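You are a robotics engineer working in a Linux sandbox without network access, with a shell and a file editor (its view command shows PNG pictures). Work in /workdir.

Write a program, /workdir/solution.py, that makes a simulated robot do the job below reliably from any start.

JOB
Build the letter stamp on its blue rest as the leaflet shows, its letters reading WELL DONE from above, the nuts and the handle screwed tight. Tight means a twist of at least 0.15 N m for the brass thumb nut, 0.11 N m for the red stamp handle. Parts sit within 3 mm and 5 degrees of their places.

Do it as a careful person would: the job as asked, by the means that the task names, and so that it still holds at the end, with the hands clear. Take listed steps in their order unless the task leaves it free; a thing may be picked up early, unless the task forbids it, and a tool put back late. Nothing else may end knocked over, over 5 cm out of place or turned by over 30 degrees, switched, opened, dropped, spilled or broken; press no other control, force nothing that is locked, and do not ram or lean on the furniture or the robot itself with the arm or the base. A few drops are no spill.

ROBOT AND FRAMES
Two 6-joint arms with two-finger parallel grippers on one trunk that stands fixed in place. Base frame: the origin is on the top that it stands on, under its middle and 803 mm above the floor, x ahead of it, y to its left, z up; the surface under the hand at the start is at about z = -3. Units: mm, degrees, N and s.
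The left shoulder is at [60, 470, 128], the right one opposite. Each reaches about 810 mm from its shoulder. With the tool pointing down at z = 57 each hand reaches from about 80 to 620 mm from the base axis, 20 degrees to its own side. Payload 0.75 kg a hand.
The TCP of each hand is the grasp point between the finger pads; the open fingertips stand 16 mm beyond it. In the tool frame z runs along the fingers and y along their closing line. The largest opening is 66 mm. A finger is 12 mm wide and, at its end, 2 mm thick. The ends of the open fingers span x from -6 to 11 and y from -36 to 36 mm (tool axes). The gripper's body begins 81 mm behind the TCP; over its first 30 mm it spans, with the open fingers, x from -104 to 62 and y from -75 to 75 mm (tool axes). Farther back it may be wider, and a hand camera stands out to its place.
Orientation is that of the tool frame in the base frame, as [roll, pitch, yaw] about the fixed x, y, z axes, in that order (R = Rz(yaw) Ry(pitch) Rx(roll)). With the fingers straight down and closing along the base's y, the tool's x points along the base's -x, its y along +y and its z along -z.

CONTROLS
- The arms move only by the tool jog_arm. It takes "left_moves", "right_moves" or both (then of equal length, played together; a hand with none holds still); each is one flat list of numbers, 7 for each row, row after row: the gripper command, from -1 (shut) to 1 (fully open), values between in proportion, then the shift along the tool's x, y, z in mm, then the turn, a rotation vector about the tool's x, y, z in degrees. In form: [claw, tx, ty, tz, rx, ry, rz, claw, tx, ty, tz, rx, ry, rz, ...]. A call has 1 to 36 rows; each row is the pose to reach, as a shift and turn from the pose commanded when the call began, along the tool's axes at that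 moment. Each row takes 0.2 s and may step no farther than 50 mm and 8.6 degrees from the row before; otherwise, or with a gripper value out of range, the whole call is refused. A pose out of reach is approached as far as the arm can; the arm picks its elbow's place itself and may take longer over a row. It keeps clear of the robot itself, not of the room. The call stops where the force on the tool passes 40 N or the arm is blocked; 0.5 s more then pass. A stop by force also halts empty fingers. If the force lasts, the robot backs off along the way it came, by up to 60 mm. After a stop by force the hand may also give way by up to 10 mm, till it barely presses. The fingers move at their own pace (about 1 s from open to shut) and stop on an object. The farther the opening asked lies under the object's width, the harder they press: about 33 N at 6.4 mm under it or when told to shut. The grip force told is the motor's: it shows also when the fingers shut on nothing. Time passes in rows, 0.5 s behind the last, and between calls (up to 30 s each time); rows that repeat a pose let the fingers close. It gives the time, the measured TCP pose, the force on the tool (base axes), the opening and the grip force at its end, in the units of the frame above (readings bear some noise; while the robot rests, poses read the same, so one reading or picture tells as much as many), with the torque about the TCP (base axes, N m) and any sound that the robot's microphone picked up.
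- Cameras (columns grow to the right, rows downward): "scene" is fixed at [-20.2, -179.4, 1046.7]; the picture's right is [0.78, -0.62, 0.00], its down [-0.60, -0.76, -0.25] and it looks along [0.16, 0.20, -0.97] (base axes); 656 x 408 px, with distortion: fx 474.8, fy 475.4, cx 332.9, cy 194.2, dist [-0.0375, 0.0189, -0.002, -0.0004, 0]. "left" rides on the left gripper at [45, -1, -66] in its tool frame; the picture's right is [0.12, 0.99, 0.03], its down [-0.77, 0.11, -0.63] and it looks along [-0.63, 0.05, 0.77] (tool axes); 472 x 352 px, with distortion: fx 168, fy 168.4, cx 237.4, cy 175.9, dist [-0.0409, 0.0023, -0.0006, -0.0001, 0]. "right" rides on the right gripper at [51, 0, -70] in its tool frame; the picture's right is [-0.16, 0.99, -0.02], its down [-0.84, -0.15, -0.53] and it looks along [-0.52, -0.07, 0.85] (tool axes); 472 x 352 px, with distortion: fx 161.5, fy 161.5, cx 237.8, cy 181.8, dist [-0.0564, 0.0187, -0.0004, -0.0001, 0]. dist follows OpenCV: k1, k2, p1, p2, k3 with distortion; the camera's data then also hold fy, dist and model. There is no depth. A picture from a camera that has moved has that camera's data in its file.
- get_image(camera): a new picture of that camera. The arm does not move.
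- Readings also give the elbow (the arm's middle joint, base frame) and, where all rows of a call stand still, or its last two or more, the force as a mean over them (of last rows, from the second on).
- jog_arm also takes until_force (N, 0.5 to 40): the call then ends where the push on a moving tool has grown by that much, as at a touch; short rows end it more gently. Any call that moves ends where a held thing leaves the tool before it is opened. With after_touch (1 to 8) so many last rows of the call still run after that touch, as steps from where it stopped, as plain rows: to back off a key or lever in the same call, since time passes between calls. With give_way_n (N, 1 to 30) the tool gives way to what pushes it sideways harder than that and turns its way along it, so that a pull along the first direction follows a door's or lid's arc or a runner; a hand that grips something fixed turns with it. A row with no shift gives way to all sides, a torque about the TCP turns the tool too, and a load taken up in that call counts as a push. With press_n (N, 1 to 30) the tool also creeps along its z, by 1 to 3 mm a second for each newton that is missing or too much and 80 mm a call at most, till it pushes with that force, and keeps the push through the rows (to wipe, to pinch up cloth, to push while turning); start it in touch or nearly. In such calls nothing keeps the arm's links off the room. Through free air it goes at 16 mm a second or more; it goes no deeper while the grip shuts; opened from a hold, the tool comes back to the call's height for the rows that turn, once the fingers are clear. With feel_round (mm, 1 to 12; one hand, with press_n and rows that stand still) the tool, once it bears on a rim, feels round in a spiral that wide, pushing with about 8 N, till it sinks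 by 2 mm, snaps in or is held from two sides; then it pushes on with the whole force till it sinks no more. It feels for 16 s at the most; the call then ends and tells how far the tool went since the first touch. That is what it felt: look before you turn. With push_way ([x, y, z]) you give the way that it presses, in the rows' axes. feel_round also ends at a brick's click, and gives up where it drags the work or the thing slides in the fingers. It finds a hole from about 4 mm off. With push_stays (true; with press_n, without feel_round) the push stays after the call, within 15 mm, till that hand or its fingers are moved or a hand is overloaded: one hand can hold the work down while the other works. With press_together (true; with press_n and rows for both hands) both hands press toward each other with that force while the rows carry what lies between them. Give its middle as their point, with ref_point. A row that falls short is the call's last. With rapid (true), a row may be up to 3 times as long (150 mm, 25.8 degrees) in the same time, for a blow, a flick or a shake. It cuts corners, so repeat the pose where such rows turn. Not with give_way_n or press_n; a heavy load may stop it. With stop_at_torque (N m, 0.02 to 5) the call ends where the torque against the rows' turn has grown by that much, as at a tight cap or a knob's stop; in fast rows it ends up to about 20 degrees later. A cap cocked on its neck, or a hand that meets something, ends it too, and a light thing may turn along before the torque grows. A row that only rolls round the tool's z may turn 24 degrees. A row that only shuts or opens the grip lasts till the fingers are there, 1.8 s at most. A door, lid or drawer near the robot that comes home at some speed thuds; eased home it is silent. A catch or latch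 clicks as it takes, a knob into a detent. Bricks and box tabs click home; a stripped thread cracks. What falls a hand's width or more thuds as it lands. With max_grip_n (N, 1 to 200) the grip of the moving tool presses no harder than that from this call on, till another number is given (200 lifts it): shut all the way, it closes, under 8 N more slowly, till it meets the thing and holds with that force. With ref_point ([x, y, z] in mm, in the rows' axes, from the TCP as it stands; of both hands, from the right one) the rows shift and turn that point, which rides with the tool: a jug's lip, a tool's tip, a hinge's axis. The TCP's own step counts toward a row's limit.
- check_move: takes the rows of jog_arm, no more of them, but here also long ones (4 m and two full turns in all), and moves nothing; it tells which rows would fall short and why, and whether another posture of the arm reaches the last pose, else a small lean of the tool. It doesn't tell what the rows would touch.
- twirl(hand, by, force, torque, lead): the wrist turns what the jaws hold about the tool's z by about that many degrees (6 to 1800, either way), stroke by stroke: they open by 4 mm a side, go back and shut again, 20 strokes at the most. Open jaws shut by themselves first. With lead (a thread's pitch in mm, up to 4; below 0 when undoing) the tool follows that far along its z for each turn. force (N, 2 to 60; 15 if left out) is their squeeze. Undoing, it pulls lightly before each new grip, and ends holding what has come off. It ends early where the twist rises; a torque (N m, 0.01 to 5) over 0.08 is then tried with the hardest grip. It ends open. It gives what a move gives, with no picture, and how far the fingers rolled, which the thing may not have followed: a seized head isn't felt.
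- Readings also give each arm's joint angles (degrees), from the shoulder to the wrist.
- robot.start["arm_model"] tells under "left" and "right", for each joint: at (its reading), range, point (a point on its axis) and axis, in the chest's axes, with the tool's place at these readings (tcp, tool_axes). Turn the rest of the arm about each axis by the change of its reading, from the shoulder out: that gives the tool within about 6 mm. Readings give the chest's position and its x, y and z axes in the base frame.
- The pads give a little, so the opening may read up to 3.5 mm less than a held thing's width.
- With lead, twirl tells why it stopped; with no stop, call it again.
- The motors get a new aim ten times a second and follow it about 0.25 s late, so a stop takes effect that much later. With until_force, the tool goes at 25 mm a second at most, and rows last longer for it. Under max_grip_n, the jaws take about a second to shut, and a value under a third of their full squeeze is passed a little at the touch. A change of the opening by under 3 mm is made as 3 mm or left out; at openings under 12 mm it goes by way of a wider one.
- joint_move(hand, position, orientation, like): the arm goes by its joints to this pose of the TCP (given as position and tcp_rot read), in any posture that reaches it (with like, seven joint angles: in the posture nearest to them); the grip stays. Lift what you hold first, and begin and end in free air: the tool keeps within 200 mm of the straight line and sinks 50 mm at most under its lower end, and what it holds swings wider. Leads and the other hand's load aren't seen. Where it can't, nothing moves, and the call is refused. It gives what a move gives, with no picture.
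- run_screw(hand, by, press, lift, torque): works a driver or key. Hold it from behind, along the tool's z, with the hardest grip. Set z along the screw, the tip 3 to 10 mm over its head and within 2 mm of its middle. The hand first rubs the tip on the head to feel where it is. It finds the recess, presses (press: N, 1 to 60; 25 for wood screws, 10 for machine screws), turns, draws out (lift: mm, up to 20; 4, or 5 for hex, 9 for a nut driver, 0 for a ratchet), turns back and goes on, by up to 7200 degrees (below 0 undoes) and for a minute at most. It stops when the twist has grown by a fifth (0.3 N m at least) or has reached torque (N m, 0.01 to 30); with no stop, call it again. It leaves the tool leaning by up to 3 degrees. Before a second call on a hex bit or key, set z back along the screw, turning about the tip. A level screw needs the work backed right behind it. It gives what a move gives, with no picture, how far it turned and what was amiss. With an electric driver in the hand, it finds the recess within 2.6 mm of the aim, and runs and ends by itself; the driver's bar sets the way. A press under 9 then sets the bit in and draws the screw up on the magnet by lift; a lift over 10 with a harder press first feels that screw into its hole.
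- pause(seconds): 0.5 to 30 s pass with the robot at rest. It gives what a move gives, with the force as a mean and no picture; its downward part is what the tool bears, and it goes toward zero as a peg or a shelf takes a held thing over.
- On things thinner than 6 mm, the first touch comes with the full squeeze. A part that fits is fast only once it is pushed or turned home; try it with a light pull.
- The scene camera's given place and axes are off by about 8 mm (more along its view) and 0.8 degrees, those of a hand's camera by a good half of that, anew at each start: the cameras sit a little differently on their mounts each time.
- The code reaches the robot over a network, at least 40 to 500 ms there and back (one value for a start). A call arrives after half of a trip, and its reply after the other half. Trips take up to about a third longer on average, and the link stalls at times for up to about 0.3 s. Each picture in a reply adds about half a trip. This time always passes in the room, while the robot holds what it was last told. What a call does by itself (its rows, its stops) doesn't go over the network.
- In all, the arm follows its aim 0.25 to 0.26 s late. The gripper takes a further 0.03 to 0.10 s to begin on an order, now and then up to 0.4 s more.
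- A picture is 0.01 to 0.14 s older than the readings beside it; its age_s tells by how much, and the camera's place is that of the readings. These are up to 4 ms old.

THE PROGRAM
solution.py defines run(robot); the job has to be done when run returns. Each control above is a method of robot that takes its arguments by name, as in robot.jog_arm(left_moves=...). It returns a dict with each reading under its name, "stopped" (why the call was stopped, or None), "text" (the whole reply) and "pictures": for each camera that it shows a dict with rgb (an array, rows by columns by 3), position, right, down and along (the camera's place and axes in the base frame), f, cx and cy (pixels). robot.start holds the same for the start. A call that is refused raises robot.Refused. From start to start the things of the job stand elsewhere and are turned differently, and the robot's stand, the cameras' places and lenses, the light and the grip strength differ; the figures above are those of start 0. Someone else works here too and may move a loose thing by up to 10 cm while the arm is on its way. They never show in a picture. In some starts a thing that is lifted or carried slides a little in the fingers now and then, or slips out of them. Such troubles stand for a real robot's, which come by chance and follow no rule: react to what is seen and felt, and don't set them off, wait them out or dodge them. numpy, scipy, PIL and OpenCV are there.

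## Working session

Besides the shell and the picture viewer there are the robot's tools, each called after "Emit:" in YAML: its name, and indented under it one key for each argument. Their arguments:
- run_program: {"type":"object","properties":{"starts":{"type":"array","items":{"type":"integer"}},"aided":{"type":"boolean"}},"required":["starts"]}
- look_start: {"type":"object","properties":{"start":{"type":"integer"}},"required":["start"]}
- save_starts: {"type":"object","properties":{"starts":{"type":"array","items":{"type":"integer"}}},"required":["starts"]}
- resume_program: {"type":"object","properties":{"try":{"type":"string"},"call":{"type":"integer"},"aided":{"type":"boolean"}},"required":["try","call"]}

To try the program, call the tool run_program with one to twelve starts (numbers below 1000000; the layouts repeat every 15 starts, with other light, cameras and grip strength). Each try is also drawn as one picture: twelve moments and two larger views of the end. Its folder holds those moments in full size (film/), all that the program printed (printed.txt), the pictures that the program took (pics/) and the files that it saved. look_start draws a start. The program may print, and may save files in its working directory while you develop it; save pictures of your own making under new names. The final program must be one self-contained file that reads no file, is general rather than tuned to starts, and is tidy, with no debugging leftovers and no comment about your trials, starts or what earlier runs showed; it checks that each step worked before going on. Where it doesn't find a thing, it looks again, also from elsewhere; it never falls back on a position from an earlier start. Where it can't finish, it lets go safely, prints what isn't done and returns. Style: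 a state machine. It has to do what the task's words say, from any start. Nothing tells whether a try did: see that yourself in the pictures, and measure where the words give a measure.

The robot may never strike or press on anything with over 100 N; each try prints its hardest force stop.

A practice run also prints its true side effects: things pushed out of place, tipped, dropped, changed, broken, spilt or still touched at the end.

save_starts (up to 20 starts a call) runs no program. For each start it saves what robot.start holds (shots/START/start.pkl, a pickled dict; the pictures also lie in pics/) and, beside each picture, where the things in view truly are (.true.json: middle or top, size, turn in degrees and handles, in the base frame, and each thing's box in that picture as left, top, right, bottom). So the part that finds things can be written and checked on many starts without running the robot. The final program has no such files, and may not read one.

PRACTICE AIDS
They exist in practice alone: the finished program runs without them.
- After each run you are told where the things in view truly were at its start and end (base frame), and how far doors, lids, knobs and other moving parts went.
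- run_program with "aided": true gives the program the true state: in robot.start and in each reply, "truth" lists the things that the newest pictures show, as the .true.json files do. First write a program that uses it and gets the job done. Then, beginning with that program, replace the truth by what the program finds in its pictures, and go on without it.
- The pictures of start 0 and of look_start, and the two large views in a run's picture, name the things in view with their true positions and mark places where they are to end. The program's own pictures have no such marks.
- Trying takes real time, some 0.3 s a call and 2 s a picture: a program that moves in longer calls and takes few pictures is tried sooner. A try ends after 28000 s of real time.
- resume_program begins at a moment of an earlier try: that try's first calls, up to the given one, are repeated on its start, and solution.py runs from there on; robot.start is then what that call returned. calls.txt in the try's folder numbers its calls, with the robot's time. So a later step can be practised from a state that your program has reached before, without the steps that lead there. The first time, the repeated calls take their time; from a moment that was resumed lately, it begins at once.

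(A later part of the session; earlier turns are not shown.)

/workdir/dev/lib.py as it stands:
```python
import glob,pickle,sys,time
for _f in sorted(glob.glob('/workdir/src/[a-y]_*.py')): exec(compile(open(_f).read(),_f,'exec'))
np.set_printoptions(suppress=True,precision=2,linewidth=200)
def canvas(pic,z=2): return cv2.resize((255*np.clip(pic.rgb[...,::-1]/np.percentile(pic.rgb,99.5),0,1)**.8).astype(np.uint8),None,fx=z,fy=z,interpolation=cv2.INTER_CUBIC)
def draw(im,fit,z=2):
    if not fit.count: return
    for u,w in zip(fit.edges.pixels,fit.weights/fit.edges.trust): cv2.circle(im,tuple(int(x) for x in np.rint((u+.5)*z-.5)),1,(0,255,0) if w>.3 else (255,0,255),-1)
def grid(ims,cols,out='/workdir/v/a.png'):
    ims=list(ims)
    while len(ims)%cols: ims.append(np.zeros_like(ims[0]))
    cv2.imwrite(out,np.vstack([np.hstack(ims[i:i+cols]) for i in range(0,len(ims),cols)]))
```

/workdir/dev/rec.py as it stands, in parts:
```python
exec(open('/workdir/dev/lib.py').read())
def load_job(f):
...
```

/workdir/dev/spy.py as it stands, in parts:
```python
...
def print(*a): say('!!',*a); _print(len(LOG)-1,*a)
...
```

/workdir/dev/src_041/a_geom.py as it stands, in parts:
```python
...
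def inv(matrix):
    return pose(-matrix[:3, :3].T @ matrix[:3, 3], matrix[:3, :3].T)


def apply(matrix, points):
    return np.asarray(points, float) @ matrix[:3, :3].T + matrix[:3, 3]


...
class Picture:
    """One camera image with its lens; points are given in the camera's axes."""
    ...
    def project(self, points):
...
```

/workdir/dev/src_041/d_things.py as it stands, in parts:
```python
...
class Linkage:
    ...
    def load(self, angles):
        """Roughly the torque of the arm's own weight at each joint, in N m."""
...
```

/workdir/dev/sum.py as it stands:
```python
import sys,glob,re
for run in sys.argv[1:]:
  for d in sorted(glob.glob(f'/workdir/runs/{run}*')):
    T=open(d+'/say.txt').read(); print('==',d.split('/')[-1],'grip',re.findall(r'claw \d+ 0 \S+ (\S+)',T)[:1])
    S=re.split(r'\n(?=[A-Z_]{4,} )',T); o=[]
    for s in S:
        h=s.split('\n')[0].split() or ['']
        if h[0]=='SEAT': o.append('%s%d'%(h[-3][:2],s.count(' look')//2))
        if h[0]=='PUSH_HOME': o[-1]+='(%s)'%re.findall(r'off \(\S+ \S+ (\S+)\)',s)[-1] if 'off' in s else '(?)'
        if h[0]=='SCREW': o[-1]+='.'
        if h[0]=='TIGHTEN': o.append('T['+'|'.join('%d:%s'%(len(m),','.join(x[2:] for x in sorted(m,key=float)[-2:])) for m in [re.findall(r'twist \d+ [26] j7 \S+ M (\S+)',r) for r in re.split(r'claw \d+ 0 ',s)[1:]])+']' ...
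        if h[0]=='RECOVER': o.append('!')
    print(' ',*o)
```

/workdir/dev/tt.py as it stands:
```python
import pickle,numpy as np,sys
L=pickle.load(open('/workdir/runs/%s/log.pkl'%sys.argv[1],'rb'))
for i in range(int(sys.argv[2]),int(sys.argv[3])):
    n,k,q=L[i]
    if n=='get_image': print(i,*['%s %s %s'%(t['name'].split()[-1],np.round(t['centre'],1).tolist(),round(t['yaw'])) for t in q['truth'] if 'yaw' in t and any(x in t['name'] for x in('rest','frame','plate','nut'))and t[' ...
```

```bash
cd /workdir && python dev/sum.py 042 | cut -c1-260; grep -n -B22 -A75 "!! nut: it is not" runs/042_start65/say.txt | cut -c1-175 | cut -d- -f2-; python dev/tt.py 042_start65 470 528 | cut -c1-200 | awk 'NR<=4 || NR>9'
```

```text
== 042_start65 grip ['33.0']
  ! fr1(0.2) W1(0.5) E1(0.8) L1(1.4) L1(0.7) D1(1.1) O1(1.0) N1(1.4) E1(0.1) pl1(1.2) nu1........ T[6:25,27] nu1....... ! nu1 ! ! nu1
== 042_start67 grip ['32.9']
  fr1(-0.2) W1(0.8) E1(1.2) L1(0.3) L1(0.8) D1(0.9) O1(-0.1) N1(1.2) E1(0.6) pl1(0.4) nu1...... T[10:24,36] nu1.... !. T[12:15,17|12:17,19|12:23,23|3:26,26] T[4:22,41] ha1.. T[3:21,24]
== 042_start68 grip ['32.2']
  fr1(0.4) W1(1.4) E1(1.4) L1(0.6) L1(2.0) D1(2.0) O1(1.0) N1(0.7) E1(0.7) pl2(0.5) nu1........ T[6:26,29] ! ! ! !
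== 042_start69 grip ['29.6']
  fr1(-0.2) W2(1.5) E1(1.0) L1(1.3) L1(0.9) D1(0.6) O1(0.1) N1(0.7) E1(0.2) pl1(0.9) nu1....... T[7:27,29] nu1...... T[12:17,18|12:24,26|11:22,24|3:27,28] T[1:37] ha1.. T[4:21,23]
== 042_start70 grip ['27.3']
  fr1(0.1) W1(1.3) E1(0.3) L1(1.1) L1(0.7) D1(0.9) O1(1.0) N1(1.2) E1(0.3) pl1(0.1) nu1...... T[11:24,27] nu1...... T[12:21,23|4:28,29] T[4:14,33] ha1... T[5:21,22]
== 042_start72 grip ['33.4']
  fr1(1.5) W1(0.8) E1(0.3) L1(0.6) ! ! ! !
== 042_start73 grip ['29.4']
  fr1(1.0) W1(1.9) E1(0.6) L1(0.2) ! ! ! !
== 042_start74 grip ['32.9']
  fr1(0.3) W1(1.0) E1(0.7) L1(1.2) L1(1.2) D1(1.0) O1(1.0) N1(1.2) E1(-0.1) pl1(1.0) nu1....... T[10:25,31] nu1...... T[12:18,21|12:23,23|6:24,30] T[4:15,37] ha1... T[4:23,26]
 look 463 re:77/0.44/1.1 re:76/0.44/1.1 st:42/0.67/1.4 nu:68/0.70/1.0 pl:55/0.69/0.8 off (0.2 0.0 2.5) fz (0.5 -0.1 -0.1)
  go 464 r (141 -64 65) err (0.3 -0.3 -0.6) 0.3 F (0 -5 -1) j7 -154
  claw 465 0 22.7 11.8
  twist 467 322 j7 167.6 M 0.05 lag 0.0 w 22.4 F (1 1 3) (0.5 -3.4 19.6)
SCREW nut t=976 s=1.041
  claw 468 37 37.4 0.0
  twist 470 -322 j7 -153.8 M -0.03 lag -0.5 w 37.4 F (0 1 -1) (0.3 -3.3 19.7)
 look 471 re:77/0.50/1.2 re:77/0.48/1.0 st:41/0.68/1.3 nu:62/0.75/1.0 pl:51/0.69/0.9 off (0.2 -0.0 1.6) fz (0.5 -0.1 -0.1)
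  go 472 r (141 -64 65) err (0.5 -0.0 0.4) 0.2 F (1 -1 -3) j7 -154
  claw 473 0 22.7 12.5
  twist 475 322 j7 167.5 M 0.01 lag 0.3 w 22.4 F (1 -0 1) (0.4 -3.2 18.3)
SCREW nut t=1000 s=1.041
  claw 476 37 37.4 0.0
  twist 479 -322 j7 -154.2 M 0.04 lag -0.3 w 37.4 F (1 2 -0) (-0.1 -2.4 18.8)
 look 480 re:63/0.54/1.0 re:61/0.54/0.9 st:40/0.69/1.3 nu:70/0.75/1.7 pl:52/0.73/1.8 off (0.3 0.4 1.0) fz (0.5 -0.1 -0.0)
  go 481 r (140 -65 63) err (-0.7 -0.3 -0.3) 0.4 F (1 2 -2) j7 -154
  claw 482 0 22.7 12.0
  twist 484 322 j7 167.1 M 0.07 lag 0.6 w 22.7 F (1 1 -0) (0.1 -4.1 17.2)
SCREW nut t=1026 s=1.041
  claw 485 37 36.5 0.0
  twist 487 -322 j7 -153.2 M -0.15 lag -3.0 w 35.6 F (6 -5 5) (15.2 -9.0 17.5)
 look 488 re:78/0.17/2.1 re:85/0.19/0.9 st:118/0.18/3.9 st:107/0.15/2.8 nu:34/0.21/1.3m0.3 nu:35/0.20/1.3m0.3 MISSING ['rest', 'stack', 'nut'] off (0.0 0.0 0.0) fz (0.4 -0
583:!! nut: it is not on its thread
RECOVER nut t=1032 s=1.041
  claw 489 37 36.5 0.1
  go 490 r (158 -71 107) err (0.0 0.1 -1.3) 0.2 F (0 0 -4) j7 -154
SNAP 490
FIND nut
  go 492 r (152 -49 129) err (-0.5 0.7 -1.1) 0.4 F (1 1 -0) j7 27
 look 493 | guess 0.47@142,-34 0.20@69,14 0.18@56,36
  go 494 r (152 -24 96) err (-0.3 -1.2 0.8) 0.3 F (-1 -4 -0) j7 28
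 look 495 | guess 0.38@142,-34 0.12@167,-22 0.10@154,-39 nu:58/0.66/1.4
  go 496 r (138 -22 95) err (0.3 -0.2 0.0) 0.3 F (2 6 -0) j7 -25
 look 497 off (-25.2 -4.4 1.9)
 look 498 nu:51/0.64/1.2m0.5 off (-25.3 -4.1 1.1)
FOUND nut (141.7 -35.9 44.9) -7 tilt 0
 look 499 re:186/0.39/3.1 re:179/0.39/2.9 st:142/0.54/3.8 st:141/0.55/3.5 nu:69/0.16/0.9m0.2 nu:68/0.15/1.0m0.2 nu:50/0.63/0.7m0.5 pl:144/0.53/2.0m0.2 MISSING ['rest', 'nu
GRASP nut t=1053 s=1.041
  grip yaw 90 lean 0 cramped 0
  go 500 r (142 -33 91) err (0.3 0.3 0.4) 0.2 F (-0 0 3) j7 -4
 look 501 nu:64/0.67/1.9 off (-28.2 0.8 1.8)
  go 502 r (142 -34 66) err (0.2 -0.9 0.6) 0.2 F (2 1 2) j7 -3
 look 503 nu:73/0.54/1.6m0.5 nu:62/0.54/1.6 off (-28.2 0.8 2.0)
  claw 504 0 22.7 33.1
CARRY nut t=1066 s=1.041
  is_fast False
  go 505 r (141 -35 88) err (-1.1 -1.2 -3.4) 0.4 F (-1 0 -5) j7 -4
  go 507 r (145 -67 106) err (7.5 -1.2 -0.6) 2.1 F (2 0 0) j7 -154
 look 508 nu:52/0.27/4.2m0.1 nu:57/0.30/2.1m0.2 re:97/0.19/3.7 re:98/0.24/2.1 st:100/0.19/5.2 st:105/0.16/2.5 MISSING ['nut', 'rest', 'stack'] hand (-2.3 -0.0 -20.5) 0.0 o
SEAT nut t=1078 s=1.041
  go 509 r (150 -71 79) err (13.1 -4.7 -0.0) 1.7 F (5 -2 1) j7 -155
 look 510 nu:52/0.18/0.9m0.1 nu:52/0.27/2.3m0.3 re:75/0.16/0.9 re:95/0.17/2.5 st:57/0.17/1.6 st:54/0.13/2.4 MISSING ['nut', 'rest', 'stack'] hand (-2.3 0.0 -20.5) 0.0 off 
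  go 511 r (150 -70 77) err (13.5 -4.5 1.4) 1.6 F (5 -4 6) j7 -155
  go 512 r (151 -70 77) err (13.7 -3.6 1.6) 1.3 F (4 -4 8) j7 -156
  go 513 r (151 -69 77) err (13.7 -3.4 2.0) 1.7 F (5 -4 6) j7 -155
  go 514 r (151 -68 76) err (14.3 -2.5 7.3) 1.7 F (5 -6 14) j7 -155
 look 515 nu:53/0.29/1.3m0.3 nu:54/0.29/1.9m0.3 re:83/0.17/1.7 re:92/0.18/2.4 st:59/0.18/1.3 st:61/0.19/1.2 MISSING ['nut', 'rest', 'stack'] hand (-2.3 0.0 -20.5) 0.0 off 
!! nut: row 1 steps farther than a row can; nothing moved
RECOVER nut t=1090 s=1.041
SET_DOWN nut t=1090 s=1.041
  is_fast False
  go 517 r (231 -126 47) err (-14.1 9.0 4.5) 1.4 F (-4 -5 37) j7 -29
   # 518 {'stopped': 'stopped in row 4 (right hand): the force on the tool passed its limit at 46 N (t'}
!! nut: stopped in row 4 (right hand): the force on the tool passed its limit at 46 N (the readings are from after the stop); the commanded pose is now the measured one
RECOVER nut t=1103 s=1.041
CARRY nut t=1103 s=1.041
  is_fast False
  go 519 r (230 -127 67) err (-1.6 -2.5 -5.6) 0.9 F (-0 1 -6) j7 -28
  go 521 r (149 -67 110) err (11.8 -1.0 2.9) 1.3 F (4 -0 1) j7 -155
 look 522 nu:57/0.29/2.1m0.3 nu:57/0.66/5.8 re:100/0.30/0.4 re:83/0.21/4.2 st:106/0.22/4.7 st:102/0.21/2.9 MISSING ['rest', 'stack'] hand (-1.4 0.2 -15.3) 1.0 off (0.5 11.
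SEAT nut t=1114 s=1.041
  go 523 r (154 -61 81) err (16.5 3.6 6.5) 1.8 F (9 -4 5) j7 -148
 look 524 nu:55/0.47/3.4m0.6 nu:61/0.68/3.0 re:109/0.29/1.9 re:94/0.33/3.2 st:142/0.17/1.4 st:65/0.36/5.8 MISSING ['rest', 'stack'] hand (-1.3 -0.2 -16.7) 2.2 off (-6.0 16
  go 525 r (153 -65 75) err (15.7 -0.7 3.3) 3.3 F (8 -3 5) j7 -145
  go 526 r (153 -66 75) err (15.3 -1.4 3.4) 3.3 F (8 -5 2) j7 -145
  go 527 r (153 -66 73) err (15.7 -1.4 2.1) 2.6 F (8 -6 5) j7 -145
  go 528 r (154 -63 73) err (17.0 1.1 8.3) 1.9 F (10 -7 12) j7 -146
 look 529 nu:58/0.53/6.2 nu:55/0.60/3.6 re:68/0.25/2.1 re:66/0.30/1.5 st:97/0.19/1.8 st:64/0.30/5.9 MISSING ['rest', 'stack'] hand (-1.1 -1.2 -18.1) 8.4 off (-3.9 16.1 11.
!! nut: row 1 steps farther than a row can; nothing moved
Traceback (most recent call last):
  File "solution.py", line 1899, in run
    try: begin(Spy(robot))
         ~~~~~^^^^^^^^^^^^
  File "solution.py", line 1896, in begin
    else: J[0]=Job(spy); J[0].run(J[0].get_bearings)
                         ~~~~~~~~^^^^^^^^^^^^^^^^^^^
  File "solution.py", line 1409, in run
    state = state()
  File "solution.py", line 1934, in recover
    if sum(p.troubles for p in j.parts)>=5: raise KeyboardInterrupt('too many troubles')
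                                            ^^^^^^^^^^^^^^^^^^^^^^^^^^^^^^^^^^^^^^^^^^^^
KeyboardInterrupt: too many troubles

471 rest [151.0, -2.0, 8.0] -97 frame [152.0, -2.0, 32.0] 83 plate [151.0, -1.0, 44.0] 84 nut [145.0, -62.0, 53.0] 164 nut [159.0, 58.0, 49.0] 93
480 rest [151.0, -2.0, 8.0] -97 frame [152.0, -2.0, 32.0] 83 plate [151.0, -1.0, 44.0] 83 nut [145.0, -62.0, 52.0] -159 nut [159.0, 58.0, 49.0] 93
488 rest [149.0, 23.0, 8.0] -95 frame [148.0, 24.0, 34.0] 85 plate [146.0, 25.0, 45.0] 85 nut [141.0, -36.0, 53.0] -124 nut [152.0, 84.0, 51.0] 95
493 rest [149.0, 23.0, 8.0] -95 frame [149.0, 24.0, 32.0] 85 plate [148.0, 25.0, 43.0] 85 nut [143.0, -36.0, 51.0] -124 nut [154.0, 84.0, 50.0] 96
503 rest [149.0, 23.0, 8.0] -95 frame [149.0, 24.0, 32.0] 85 plate [148.0, 25.0, 43.0] 85 nut [143.0, -36.0, 51.0] -124 nut [154.0, 84.0, 50.0] 96
508 rest [149.0, 23.0, 8.0] -95 frame [115.0, -17.0, 67.0] 145 plate [107.0, -24.0, 70.0] 144 nut [150.0, -64.0, 90.0] -17 nut [57.0, 4.0, 56.0] 149
510 rest [149.0, 23.0, 8.0] -95 frame [118.0, -18.0, 50.0] 143 plate [111.0, -25.0, 55.0] 142 nut [155.0, -67.0, 63.0] -9 nut [60.0, 6.0, 52.0] 148
515 rest [149.0, 23.0, 8.0] -95 frame [118.0, -16.0, 49.0] 144 plate [111.0, -23.0, 53.0] 143 nut [156.0, -65.0, 60.0] -10 nut [60.0, 7.0, 52.0] 148
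522 rest [149.0, 23.0, 8.0] -95 frame [99.0, -37.0, 81.0] 151 plate [98.0, -37.0, 92.0] 152 nut [152.0, -67.0, 99.0] 17 nut [46.0, -9.0, 99.0] 163
524 rest [149.0, 23.0, 8.0] -95 frame [101.0, -33.0, 59.0] 152 plate [102.0, -33.0, 70.0] 153 nut [156.0, -61.0, 70.0] 8 nut [50.0, -6.0, 83.0] 165
```

```bash
cd /workdir && cat > dev/cl.py <<'E'
import pickle,sys,glob,numpy as np
np.set_printoptions(suppress=True,precision=1,linewidth=200)
L=pickle.load(open(glob.glob('/workdir/runs/%s*'%sys.argv[1])[0]+'/log.pkl','rb'))
for i in range(int(sys.argv[2]),int(sys.argv[3])):
    n,k,q=L[i]
    if n!='jog_arm': continue
    s='right' if 'right_moves' in k else 'left'; r=np.reshape(k[s+'_moves'],(-1,7))
    print(i,len(r),'%.1fs'%(q['clock']-L[i-1][2]['clock']),r[0,1:],r[-1,1:],q[s+'_position'],q[s+'_joint angles'],[a[:40] for a in q if not a.startswith(('left_','right_','chest','clock','text','pictures','truth','stopped'))])
E
python dev/cl.py 042_start65 466 490; python dev/cl.py 042_start67 418 433;  grep -B14 -A22 "!! nut: it is not" runs/042_start67/say.txt | cut -c1-175; python dev/tt.py 042_start67 415 436 | cut -c1-200
```

```text
466 11 4.4s [-0.7 -1.8  6.4 -0.5 -0.3 14.5] [  7.4  -0.7   6.2  -0.4   0.4 161.2] [142.7, -56.9, 63.0] [77.9, 17.8, 0.0, 98.5, 1.8, 62.7, 6.6] ['right joints allow a turn about the tool']
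467 12 3.5s [ 5.4 -1.6  4.2  0.2  0.9 14.7] [  8.6   1.2  -4.9  -1.1  -0.  160.6] [141.4, -63.4, 62.4] [77.8, 16.8, 0.0, 100.1, 1.9, 62.1, 167.6] ['right joints allow a turn about the tool']
468 3 1.4s [ 1.   1.8  0.2  0.  -0.3 -0.1] [ 1.   1.8  0.2  0.  -0.3 -0.1] [141.4, -63.2, 62.4] [77.8, 16.8, 0.0, 100.1, 1.9, 62.0, 167.6] ['right joints allow a turn about the tool']
469 8 2.5s [ 0.2 -0.   0.   0.   0.   0. ] [   0.2   -0.     0.    -0.     0.  -160.9] [141.0, -63.7, 62.4] [77.8, 16.8, 0.0, 100.1, 2.0, 62.3, 7.1] ['right joints allow a turn about the tool']
470 7 2.3s [  0.   0.   0.   0.  -0. -23.] [   0.     0.     0.     0.     0.  -160.9] [141.3, -63.4, 62.4] [77.8, 16.8, 0.0, 100.1, 1.9, 62.1, -153.8] ['right joints allow a turn about the tool']
418 3 1.3s [ 0.6  1.6  1.1  0.2 -0.1 -0.2] [ 0.6  1.6  1.1  0.2 -0.1 -0.2] [189.7, -39.3, 53.6] [74.4, 24.2, 0.0, 90.3, -2.8, 65.7, 167.5] ['right joints allow a turn about the tool']
419 8 2.4s [ 0.5 -0.2  0.1  0.   0.1  0. ] [   0.5   -0.2    0.1   -0.1    0.  -150.3] [189.5, -39.5, 53.6] [74.4, 24.2, 0.0, 90.3, -2.7, 65.8, 17.4] ['right joints allow a turn about the tool']
420 7 2.1s [  0.    0.    0.    0.    0.  -21.5] [   0.     0.     0.    -0.     0.  -150.3] [189.7, -39.0, 53.6] [74.4, 24.2, 0.0, 90.3, -2.8, 65.6, -132.6] ['right joints allow a turn about the tool']
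421 1 0.9s [  0.    0.    0.   -0.   -0.  -21.5] [  0.    0.    0.   -0.   -0.  -21.5] [189.6, -39.4, 53.6] [74.4, 24.2, 0.0, 90.3, -2.8, 65.7, -154.1] ['right joints allow a turn about the tool']
  go 414 r (183 -40 57) err (-0.1 -0.1 -0.2) 0.3 F (1 5 -0) j7 -154
  claw 415 0 21.0 13.1
  twist 417 323 j7 167.4 M 0.05 lag 0.2 w 20.8 F (2 0 2) (0.2 -3.3 19.3)
SCREW nut t=827 s=0.967
  claw 418 37 36.8 0.1
  twist 421 -322 j7 -154.1 M 0.01 lag -0.4 w 36.8 F (1 2 -1) (-0.2 -3.0 19.2)
 look 422 re:89/0.54/1.1 re:89/0.53/1.0 st:96/0.63/1.7 nu:62/0.78/1.9 pl:109/0.71/1.9 off (0.3 0.2 1.6) fz (-0.0 0.0 -0.2)
  go 423 r (183 -39 57) err (-0.2 0.5 0.2) 0.2 F (-2 -5 -1) j7 -155
  claw 424 0 20.8 12.9
  twist 426 323 j7 167.1 M 0.08 lag 0.6 w 20.8 F (0 2 0) (-0.7 -3.2 17.7)
SCREW nut t=850 s=0.967
  claw 427 37 36.8 0.2
  twist 430 -322 j7 -154.6 M -0.03 lag -0.3 w 36.9 F (0 -2 -1) (-2.0 -5.3 17.5)
 look 431 re:83/0.34/2.2 re:80/0.55/1.6 st:61/0.51/2.8 st:67/0.53/3.4 nu:58/0.33/3.0m0.1 nu:61/0.30/3.1m0.1 pl:79/0.62/2.0 MISSING ['rest', 'nut'] off (0.0 0.0 0.3) fz (-0.1 -
!! nut: it is not on its thread
RECOVER nut t=857 s=0.967
  claw 432 37 36.8 0.1
  go 433 r (184 -42 108) err (-0.2 -0.2 0.4) 0.2 F (0 -0 -2) j7 -155
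SNAP 433
FIND nut
  go 435 r (196 -27 130) err (0.7 -0.7 -0.4) 0.3 F (0 -3 -1) j7 24
 look 436 | guess 0.26@187,-32 0.08@75,-36 0.08@79,-26
  go 437 r (197 -20 95) err (-0.0 0.3 0.3) 0.3 F (0 0 2) j7 24
 look 438 | guess 0.30@188,-32 0.08@197,-39 0.07@176,-39 nu:55/0.73/1.4
  go 439 r (182 -20 95) err (-0.5 -0.6 -0.1) 0.3 F (1 5 -1) j7 -30
 look 440 off (-4.5 0.0 2.2)
 look 441 nu:58/0.79/1.8 off (-4.5 0.3 2.0)
FOUND nut (187.1 -33.7 38.2) -2 tilt 0
 look 442 re:204/0.67/3.3 st:137/0.66/3.8 st:137/0.70/1.2 nu:55/0.59/3.1 nu:50/0.58/3.0 nu:58/0.79/1.0 pl:134/0.67/3.1 off (0.0 0.3 1.6) fz (-0.0 -0.1 -0.1)
SCREW nut t=878 s=0.967
  claw 443 37 36.8 0.0
  go 445 r (184 -37 76) err (-0.5 -0.6 0.4) 0.3 F (0 0 2) j7 -157
 look 446 re:82/0.62/1.8 st:115/0.84/4.0 st:117/0.82/3.9 nu:64/0.80/1.2 pl:92/0.78/1.2 off (0.1 0.1 2.0) fz (-0.1 -0.2 -0.1)
  go 447 r (185 -36 57) err (-0.5 -0.3 -0.1) 0.3 F (-1 -0 1) j7 -157
  claw 448 0 20.8 11.1
   # 449 {'stopped': 'stopped in row 22 (right hand): the torque grew by the amount asked; the command'}
  twist 449 325 j7 3.0 M -0.06 lag 0.1 w 20.8 F (-0 -2 0) (1.0 1.6 19.6)
422 rest [198.0, 14.0, 2.0] -101 frame [199.0, 15.0, 25.0] 79 plate [198.0, 16.0, 36.0] 79 nut [188.0, -40.0, 44.0] -91 nut [209.0, 70.0, 41.0] -4
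431 rest [199.0, 18.0, 2.0] -99 frame [199.0, 19.0, 25.0] 81 plate [198.0, 20.0, 35.0] 81 nut [190.0, -36.0, 43.0] -56 nut [208.0, 74.0, 41.0] -2Traceback (most recent call last):
  File "/workdir/dev/cl.py", line 8, in <module>
    print(i,len(r),'%.1fs'%(q['clock']-L[i-1][2]['clock']),r[0,1:],r[-1,1:],q[s+'_position'],q[s+'_joint angles'],[a[:40] for a in q if not a.startswith(('left_','right_','chest','clock','text','pictures','truth','stopped'))])
                                       ~~~~~~~~~^^^^^^^^^
KeyError: 'clock'
Traceback (most recent call last):
  File "/workdir/dev/cl.py", line 8, in <module>
    print(i,len(r),'%.1fs'%(q['clock']-L[i-1][2]['clock']),r[0,1:],r[-1,1:],q[s+'_position'],q[s+'_joint angles'],[a[:40] for a in q if not a.startswith(('left_','right_','chest','clock','text','pictures','truth','stopped'))])
                                       ~~~~~~~~~^^^^^^^^^
KeyError: 'clock'
```

```bash
cd /workdir && sed -i "s/(q\['clock'\]-L\[i-1\]\[2\]\['clock'\])/q['clock']/; s/'truth','stopped'))/'truth','stopped','right joints','left joints'))/" dev/cl.py; python dev/cl.py 042_start65 473 490; python dev/cl.py 042_start67 424 433; python - <<'E'
import pickle,numpy as np
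np.set_printoptions(suppress=True,precision=2,linewidth=200)
L=pickle.load(open('/workdir/runs/042_start65/log.pkl','rb'))
print(np.reshape(L[487][1]['right_moves'],(-1,7))); print(L[487][2]['text'][:1500])
E
```

```text
473 5 986.7s [-1.6  3.1  6.5 -0.5 -0.8  0.5] [-1.6  3.1  6.5 -0.5 -0.8  0.5] [139.8, -62.4, 64.0] [78.1, 16.8, 0.0, 99.8, 1.9, 62.4, -154.1] []
474 22 994.3s [-0.6 -1.4  5.5 -0.2 -0.4  7.4] [  7.6  -0.5   6.1  -0.5   0.1 165.1] [142.9, -57.0, 63.0] [77.9, 18.0, 0.0, 98.1, 1.9, 63.2, 9.8] []
475 22 999.8s [ 5.2 -1.6  4.2  0.2  0.9  7.5] [  8.7   0.8  -5.   -1.1   0.  157. ] [141.5, -63.2, 61.1] [77.8, 17.0, 0.0, 100.2, 2.0, 61.9, 167.5] []
476 3 1001.2s [ 0.7  1.6  1.7 -0.  -0.3 -0.3] [ 0.7  1.6  1.7 -0.  -0.3 -0.3] [141.0, -63.1, 61.1] [77.9, 17.0, 0.0, 100.2, 2.0, 61.9, 167.7] []
477 8 1003.8s [ 0.1 -0.5  0.  -0.   0.  -0. ] [   0.1   -0.5    0.    -0.    -0.  -150.3] [141.3, -64.2, 61.3] [77.9, 17.0, 0.0, 100.2, 1.8, 62.3, 17.8] []
478 7 1006.0s [  0.    0.    0.   -0.   -0.  -21.5] [   0.     0.     0.     0.    -0.  -150.3] [140.8, -62.1, 61.5] [77.9, 17.0, 0.0, 100.1, 2.0, 61.7, -132.5] []
479 1 1006.9s [  0.    0.    0.    0.    0.  -21.5] [  0.    0.    0.    0.    0.  -21.5] [141.1, -62.5, 61.5] [77.9, 17.0, 0.0, 100.1, 1.9, 61.8, -154.2] []
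481 4 1009.1s [-0.7 -1.3 -1.1 -0.  -0.1 -0. ] [-1.3 -3.1 -6.3  0.3  0.4  0.2] [138.5, -63.1, 62.4] [78.2, 16.8, 0.0, 100.1, 2.0, 62.2, -153.7] []
482 5 1010.9s [-0.3  1.1  5.1 -0.3 -0.6  0.3] [-0.3  1.1  5.1 -0.3 -0.6  0.3] [138.5, -63.0, 62.3] [78.2, 16.8, 0.0, 100.1, 2.0, 62.2, -153.7] []
483 22 1019.8s [-0.7 -1.2  5.7 -0.3 -0.4  7.5] [  7.6  -0.3   6.3  -0.5   0.1 164.9] [142.1, -56.3, 61.6] [77.9, 18.1, 0.0, 98.2, 2.1, 62.8, 9.6] []
484 22 1026.1s [ 5.2 -1.6  4.2  0.2  0.9  7.5] [  8.7   0.8  -5.   -1.    0.  156.8] [140.7, -64.1, 60.0] [77.9, 16.9, 0.0, 100.6, 2.0, 61.5, 167.2] []
485 3 1027.5s [ 0.5  2.   1.  -0.1 -0.3 -0.6] [ 0.5  2.   1.  -0.1 -0.3 -0.6] [138.4, -63.5, 59.8] [78.2, 16.9, 0.0, 100.6, 2.0, 61.5, 167.5] []
486 8 1030.0s [ 0.6 -2.3  0.3  0.   0.   0. ] [   0.6   -2.3    0.3   -0.     0.  -160.9] [138.8, -67.0, 59.7] [78.1, 16.9, 0.0, 100.6, 1.9, 62.4, 8.1] []
487 7 1032.1s [  0.   0.   0.   0.  -0. -23.] [   0.     0.     0.     0.     0.  -160.9] [156.0, -69.0, 60.1] [76.1, 16.7, 0.0, 100.8, 1.1, 61.7, -153.1] []
489 2 1034.0s [ 7.  17.3 -0.9 -0.8  0.3  2.4] [ 7.  17.3 -0.9 -0.8  0.3  2.4] [156.5, -69.2, 60.3] [76.0, 16.7, 0.0, 100.8, 1.1, 61.8, -153.7] []
424 5 836.9s [-0.4  0.9 -3.6  0.4  0.3  0.3] [-0.4  0.9 -3.6  0.4  0.3  0.3] [188.1, -38.5, 54.6] [74.6, 24.4, 0.0, 89.6, -2.9, 66.6, -155.0] []
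425 23 845.4s [-0.7 -1.7  6.3 -0.2 -0.4  7.3] [  7.1  -0.4   7.1  -0.5   0.1 169.2] [191.8, -34.1, 54.1] [74.4, 25.5, 0.0, 87.9, -2.8, 67.4, 13.0] []
426 22 850.5s [ 4.7 -1.3  4.1  0.2  0.8  7.3] [  7.9   0.2  -6.7  -1.2   0.  153.9] [189.2, -39.8, 52.1] [74.3, 24.3, 0.0, 90.3, -2.6, 65.8, 167.2] []
427 3 851.8s [-0.   0.7  2.3  0.2 -0.3 -0.6] [-0.   0.7  2.3  0.2 -0.3 -0.6] [186.6, -38.8, 51.5] [74.6, 24.3, 0.0, 90.5, -2.5, 65.4, 167.3] []
428 8 854.2s [ 0.9 -2.7  0.5  0.   0.2  0. ] [   0.9   -2.7    0.5   -0.3    0.1 -150.3] [188.9, -42.6, 51.3] [74.2, 24.2, 0.0, 90.7, -2.4, 66.0, 18.9] []
429 7 856.3s [  0.    0.    0.   -0.   -0.  -21.5] [   0.     0.     0.     0.    -0.  -150.3] [187.1, -39.9, 51.9] [74.6, 24.1, 0.0, 90.7, -2.6, 65.4, -132.7] []
430 1 857.3s [  0.    0.    0.    0.    0.  -21.5] [  0.    0.    0.    0.    0.  -21.5] [188.0, -41.9, 51.9] [74.4, 24.1, 0.0, 90.7, -2.6, 65.9, -154.5] []
432 2 858.9s [-0.6  2.5 -0.6 -0.2 -0.3  0.4] [-0.6  2.5 -0.6 -0.2 -0.3  0.4] [188.7, -40.9, 51.7] [74.4, 24.1, 0.0, 90.7, -2.8, 65.6, -154.7] []
[[   0.12    0.      0.      0.      0.     -0.    -22.98]
 [   0.12    0.      0.      0.      0.     -0.    -45.96]
 [   0.12    0.      0.      0.      0.     -0.    -68.95]
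 [   0.12    0.      0.      0.      0.     -0.    -91.93]
 [   0.12    0.      0.      0.      0.      0.   -114.91]
 [   0.12    0.      0.      0.      0.      0.   -137.89]
 [   0.12    0.      0.      0.      0.      0.   -160.87]]
clock: 1032.1
left_position: [280.4, 311.4, 135.2]
left_tcp_rot: [-179.5, -0.8, -176.6]
left_ft_force: [1.1, -0.4, 0.4]
left_moment: [0.05, 0.01, 0.0]
left_width: 66.0
left_grasp_force: 0.1
left_joint angles: [35.1, -13.2, 0.0, 122.4, 1.0, 71.2, 38.1]
left_elbow: [51.2, 475.9, 433.9]
right_position: [156.0, -69.0, 60.1]
right_tcp_rot: [-178.7, -0.2, 48.6]
right_ft_force: [5.8, -5.3, 4.6]
right_moment: [0.1, 0.1, -0.15]
right_width: 35.6
right_grasp_force: 0.0
right_joint angles: [76.1, 16.7, 0.0, 100.8, 1.1, 61.7, -153.1]
right_elbow: [94.9, -331.1, 398.1]
right joints allow a turn about the tool's z of: [330.0, -20.0]
chest position: [-0.0, 0.0, 128.2]
chest axes: [[1.0, 0.0, 0.0], [0.0, 1.0, 0.0], [0.0, 0.0, 1.0]]
```

```bash
cd /workdir && grep -B8 -A16 "!! nut: stopped" runs/042_start68/say.txt | cut -c1-175; grep -B14 -A3 "!! nut: it is no longer" runs/042_start68/say.txt | cut -c1-175; cat > dev/at.py <<'E'
# at.py run x y z half zoom cols idx...  : crops around a point
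exec(open('/workdir/dev/lib.py').read())
L=pickle.load(open(glob.glob('/workdir/runs/%s*'%sys.argv[1])[0]+'/log.pkl','rb')); P=np.array(sys.argv[2:5],float); h,z,cols=map(int,sys.argv[5:8]); ims=[]
for t in sys.argv[8:]:
    n,k,r=L[int(t)]; p=r['pictures'][k['camera']]; pic=Picture(dict(p,rgb=cv2.imdecode(p['rgb'],1))); c=np.clip(np.int32(pic.project(apply(inv(pic.told),P))),0,(471,351))
    a=np.pad(pic.rgb[...,::-1],((h,h),(h,h),(0,0)))[c[1]:c[1]+2*h,c[0]:c[0]+2*h]
    im=cv2.resize((255*np.clip(a/np.percentile(a,99),0,1)**.8).astype(np.uint8),None,fx=z,fy=z,interpolation=cv2.INTER_CUBIC); cv2.putText(im,t,(4,14),0,.5,(255,255,255),1); ims.append(im)
while len(ims)%cols: ims.append(0*ims[0])
cv2.imwrite('/workdir/v/a.png',np.vstack([np.hstack(ims[i:i+cols]) for i in range(0,len(ims),cols)]))
E
python dev/at.py 042_start68 52 -299 12 45 4 3 515 522 524 646 647 649; python - <<'E'
import pickle
L=pickle.load(open('/workdir/runs/042_start68/log.pkl','rb'))
for i in (515,522,524,649):
    print(i,[t for t in L[i][2].get('truth',[]) if 'nut' in t['name'] and t['centre'][1]<-100])
E
```

```text
  go 513 r (34 -314 36) err (-0.2 0.1 -0.2) 0.4 F (0 1 2) j7 -6
  go 514 r (35 -314 21) err (0.8 -0.3 -0.3) 0.5 F (-1 0 2) j7 -6
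 look 515 nu:69/0.75/1.0
  claw 516 0 21.1 33.1
CARRY nut t=1018 s=0.961
  is_fast False
  go 517 r (34 -315 44) err (-0.6 -0.6 -1.1) 0.6 F (-1 0 -3) j7 -6
   # 518 {'stopped': 'stopped in row 7 (right hand): the held thing left the tool; the commanded pose '}
!! nut: stopped in row 7 (right hand): the held thing left the tool; the commanded pose is now the measured one
RECOVER nut t=1022 s=0.961
  claw 519 37 36.9 0.0
  go 520 r (34 -316 108) err (0.0 -0.9 -0.4) 0.2 F (0 0 -3) j7 -5
SNAP 520
FIND nut
  go 521 r (44 -305 131) err (0.0 1.1 0.9) 0.3 F (0 -1 -0) j7 43
 look 522 | guess 0.34@50,-299 0.06@38,-205 0.06@31,-202
  go 523 r (60 -288 93) err (-0.2 0.0 -2.3) 0.1 F (-0 -0 1) j7 37
 look 524 | guess 0.35@50,-298 0.08@56,-290 0.04@38,-314 nu:52/0.47/1.4m0.2 nu:52/0.47/3.7m0.4 nu:52/0.23/0.6m0.1
  go 525 r (24 -219 131) err (-0.8 -0.3 0.6) 0.3 F (1 -3 -0) j7 45
 look 526 | guess 0.17@50,-297 0.11@57,-306 0.06@144,-249
  go 527 r (109 -220 129) err (-0.2 -1.7 -0.7) 0.5 F (-0 -3 -1) j7 26
 look 528 | guess 0.06@22,-256 0.05@142,-174 0.05@-29,-359
  go 529 r (196 -218 130) err (1.7 0.9 0.1) 0.2 F (-2 -3 -2) j7 8
 look 530 | guess 0.06@135,-177 0.06@107,-185 0.05@146,-173
  go 531 r (279 -219 131) err (-1.1 -0.3 0.9) 0.4 F (-2 -3 -2) j7 -4
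FIND nut
  go 640 l (281 311 136) err (0.9 1.3 0.6) 0.1 F (3 -2 0) j7 34
  go 641 r (49 -308 131) err (0.1 0.0 1.1) 0.2 F (1 0 1) j7 92
 look 642 | guess 0.32@50,-299 0.07@37,-206 0.06@90,-192
  go 643 r (65 -300 95) err (0.2 -0.4 0.5) 0.2 F (0 0 2) j7 86
 look 644 | guess 0.28@50,-299 0.04@39,-314 0.04@71,-305 nu:51/0.56/2.0m0.3
  go 645 r (58 -286 94) err (-0.2 0.4 -0.9) 0.5 F (-1 -2 -1) j7 34
 look 646
 look 647 nu:48/0.53/2.5m0.2 nu:48/0.54/0.6m0.2
FOUND nut (49.7 -299.0 6.7) -5 tilt 0
GRASP nut t=1237 s=0.961
  grip yaw 90 lean 0 cramped 0
  go 648 r (50 -295 53) err (0.0 1.5 1.7) 0.3 F (1 0 1) j7 5
 look 649 nu:62/0.37/2.9m0.2 nu:67/0.40/2.2m0.3 MISSING ['nut']
!! nut: it is no longer where it lay
RECOVER nut t=1242 s=0.961
  claw 650 37 36.9 0.1
  go 651 r (51 -294 107) err (0.6 -0.1 -0.6) 0.2 F (1 -0 -4) j7 5
515 [{'name': 'brass thumb nut', 'centre': [36.0, -317.0, 7.0], 'size': [22.0, 21.0, 12.0], 'yaw': -167.0, 'tilt': 0, 'foot_top_z': [1.0, 13.0]}]
522 [{'name': 'brass thumb nut', 'centre': [52.0, -299.0, 12.0], 'size': [22.0, 21.0, 12.0], 'yaw': 72.0, 'tilt': 143, 'foot_top_z': [0.0, 25.0]}]
524 [{'name': 'brass thumb nut', 'centre': [52.0, -299.0, 12.0], 'size': [22.0, 21.0, 12.0], 'yaw': 72.0, 'tilt': 143, 'foot_top_z': [0.0, 25.0]}]
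649 [{'name': 'brass thumb nut', 'centre': [52.0, -299.0, 12.0], 'size': [22.0, 21.0, 12.0], 'yaw': 72.0, 'tilt': 143, 'foot_top_z': [0.0, 25.0]}]
```

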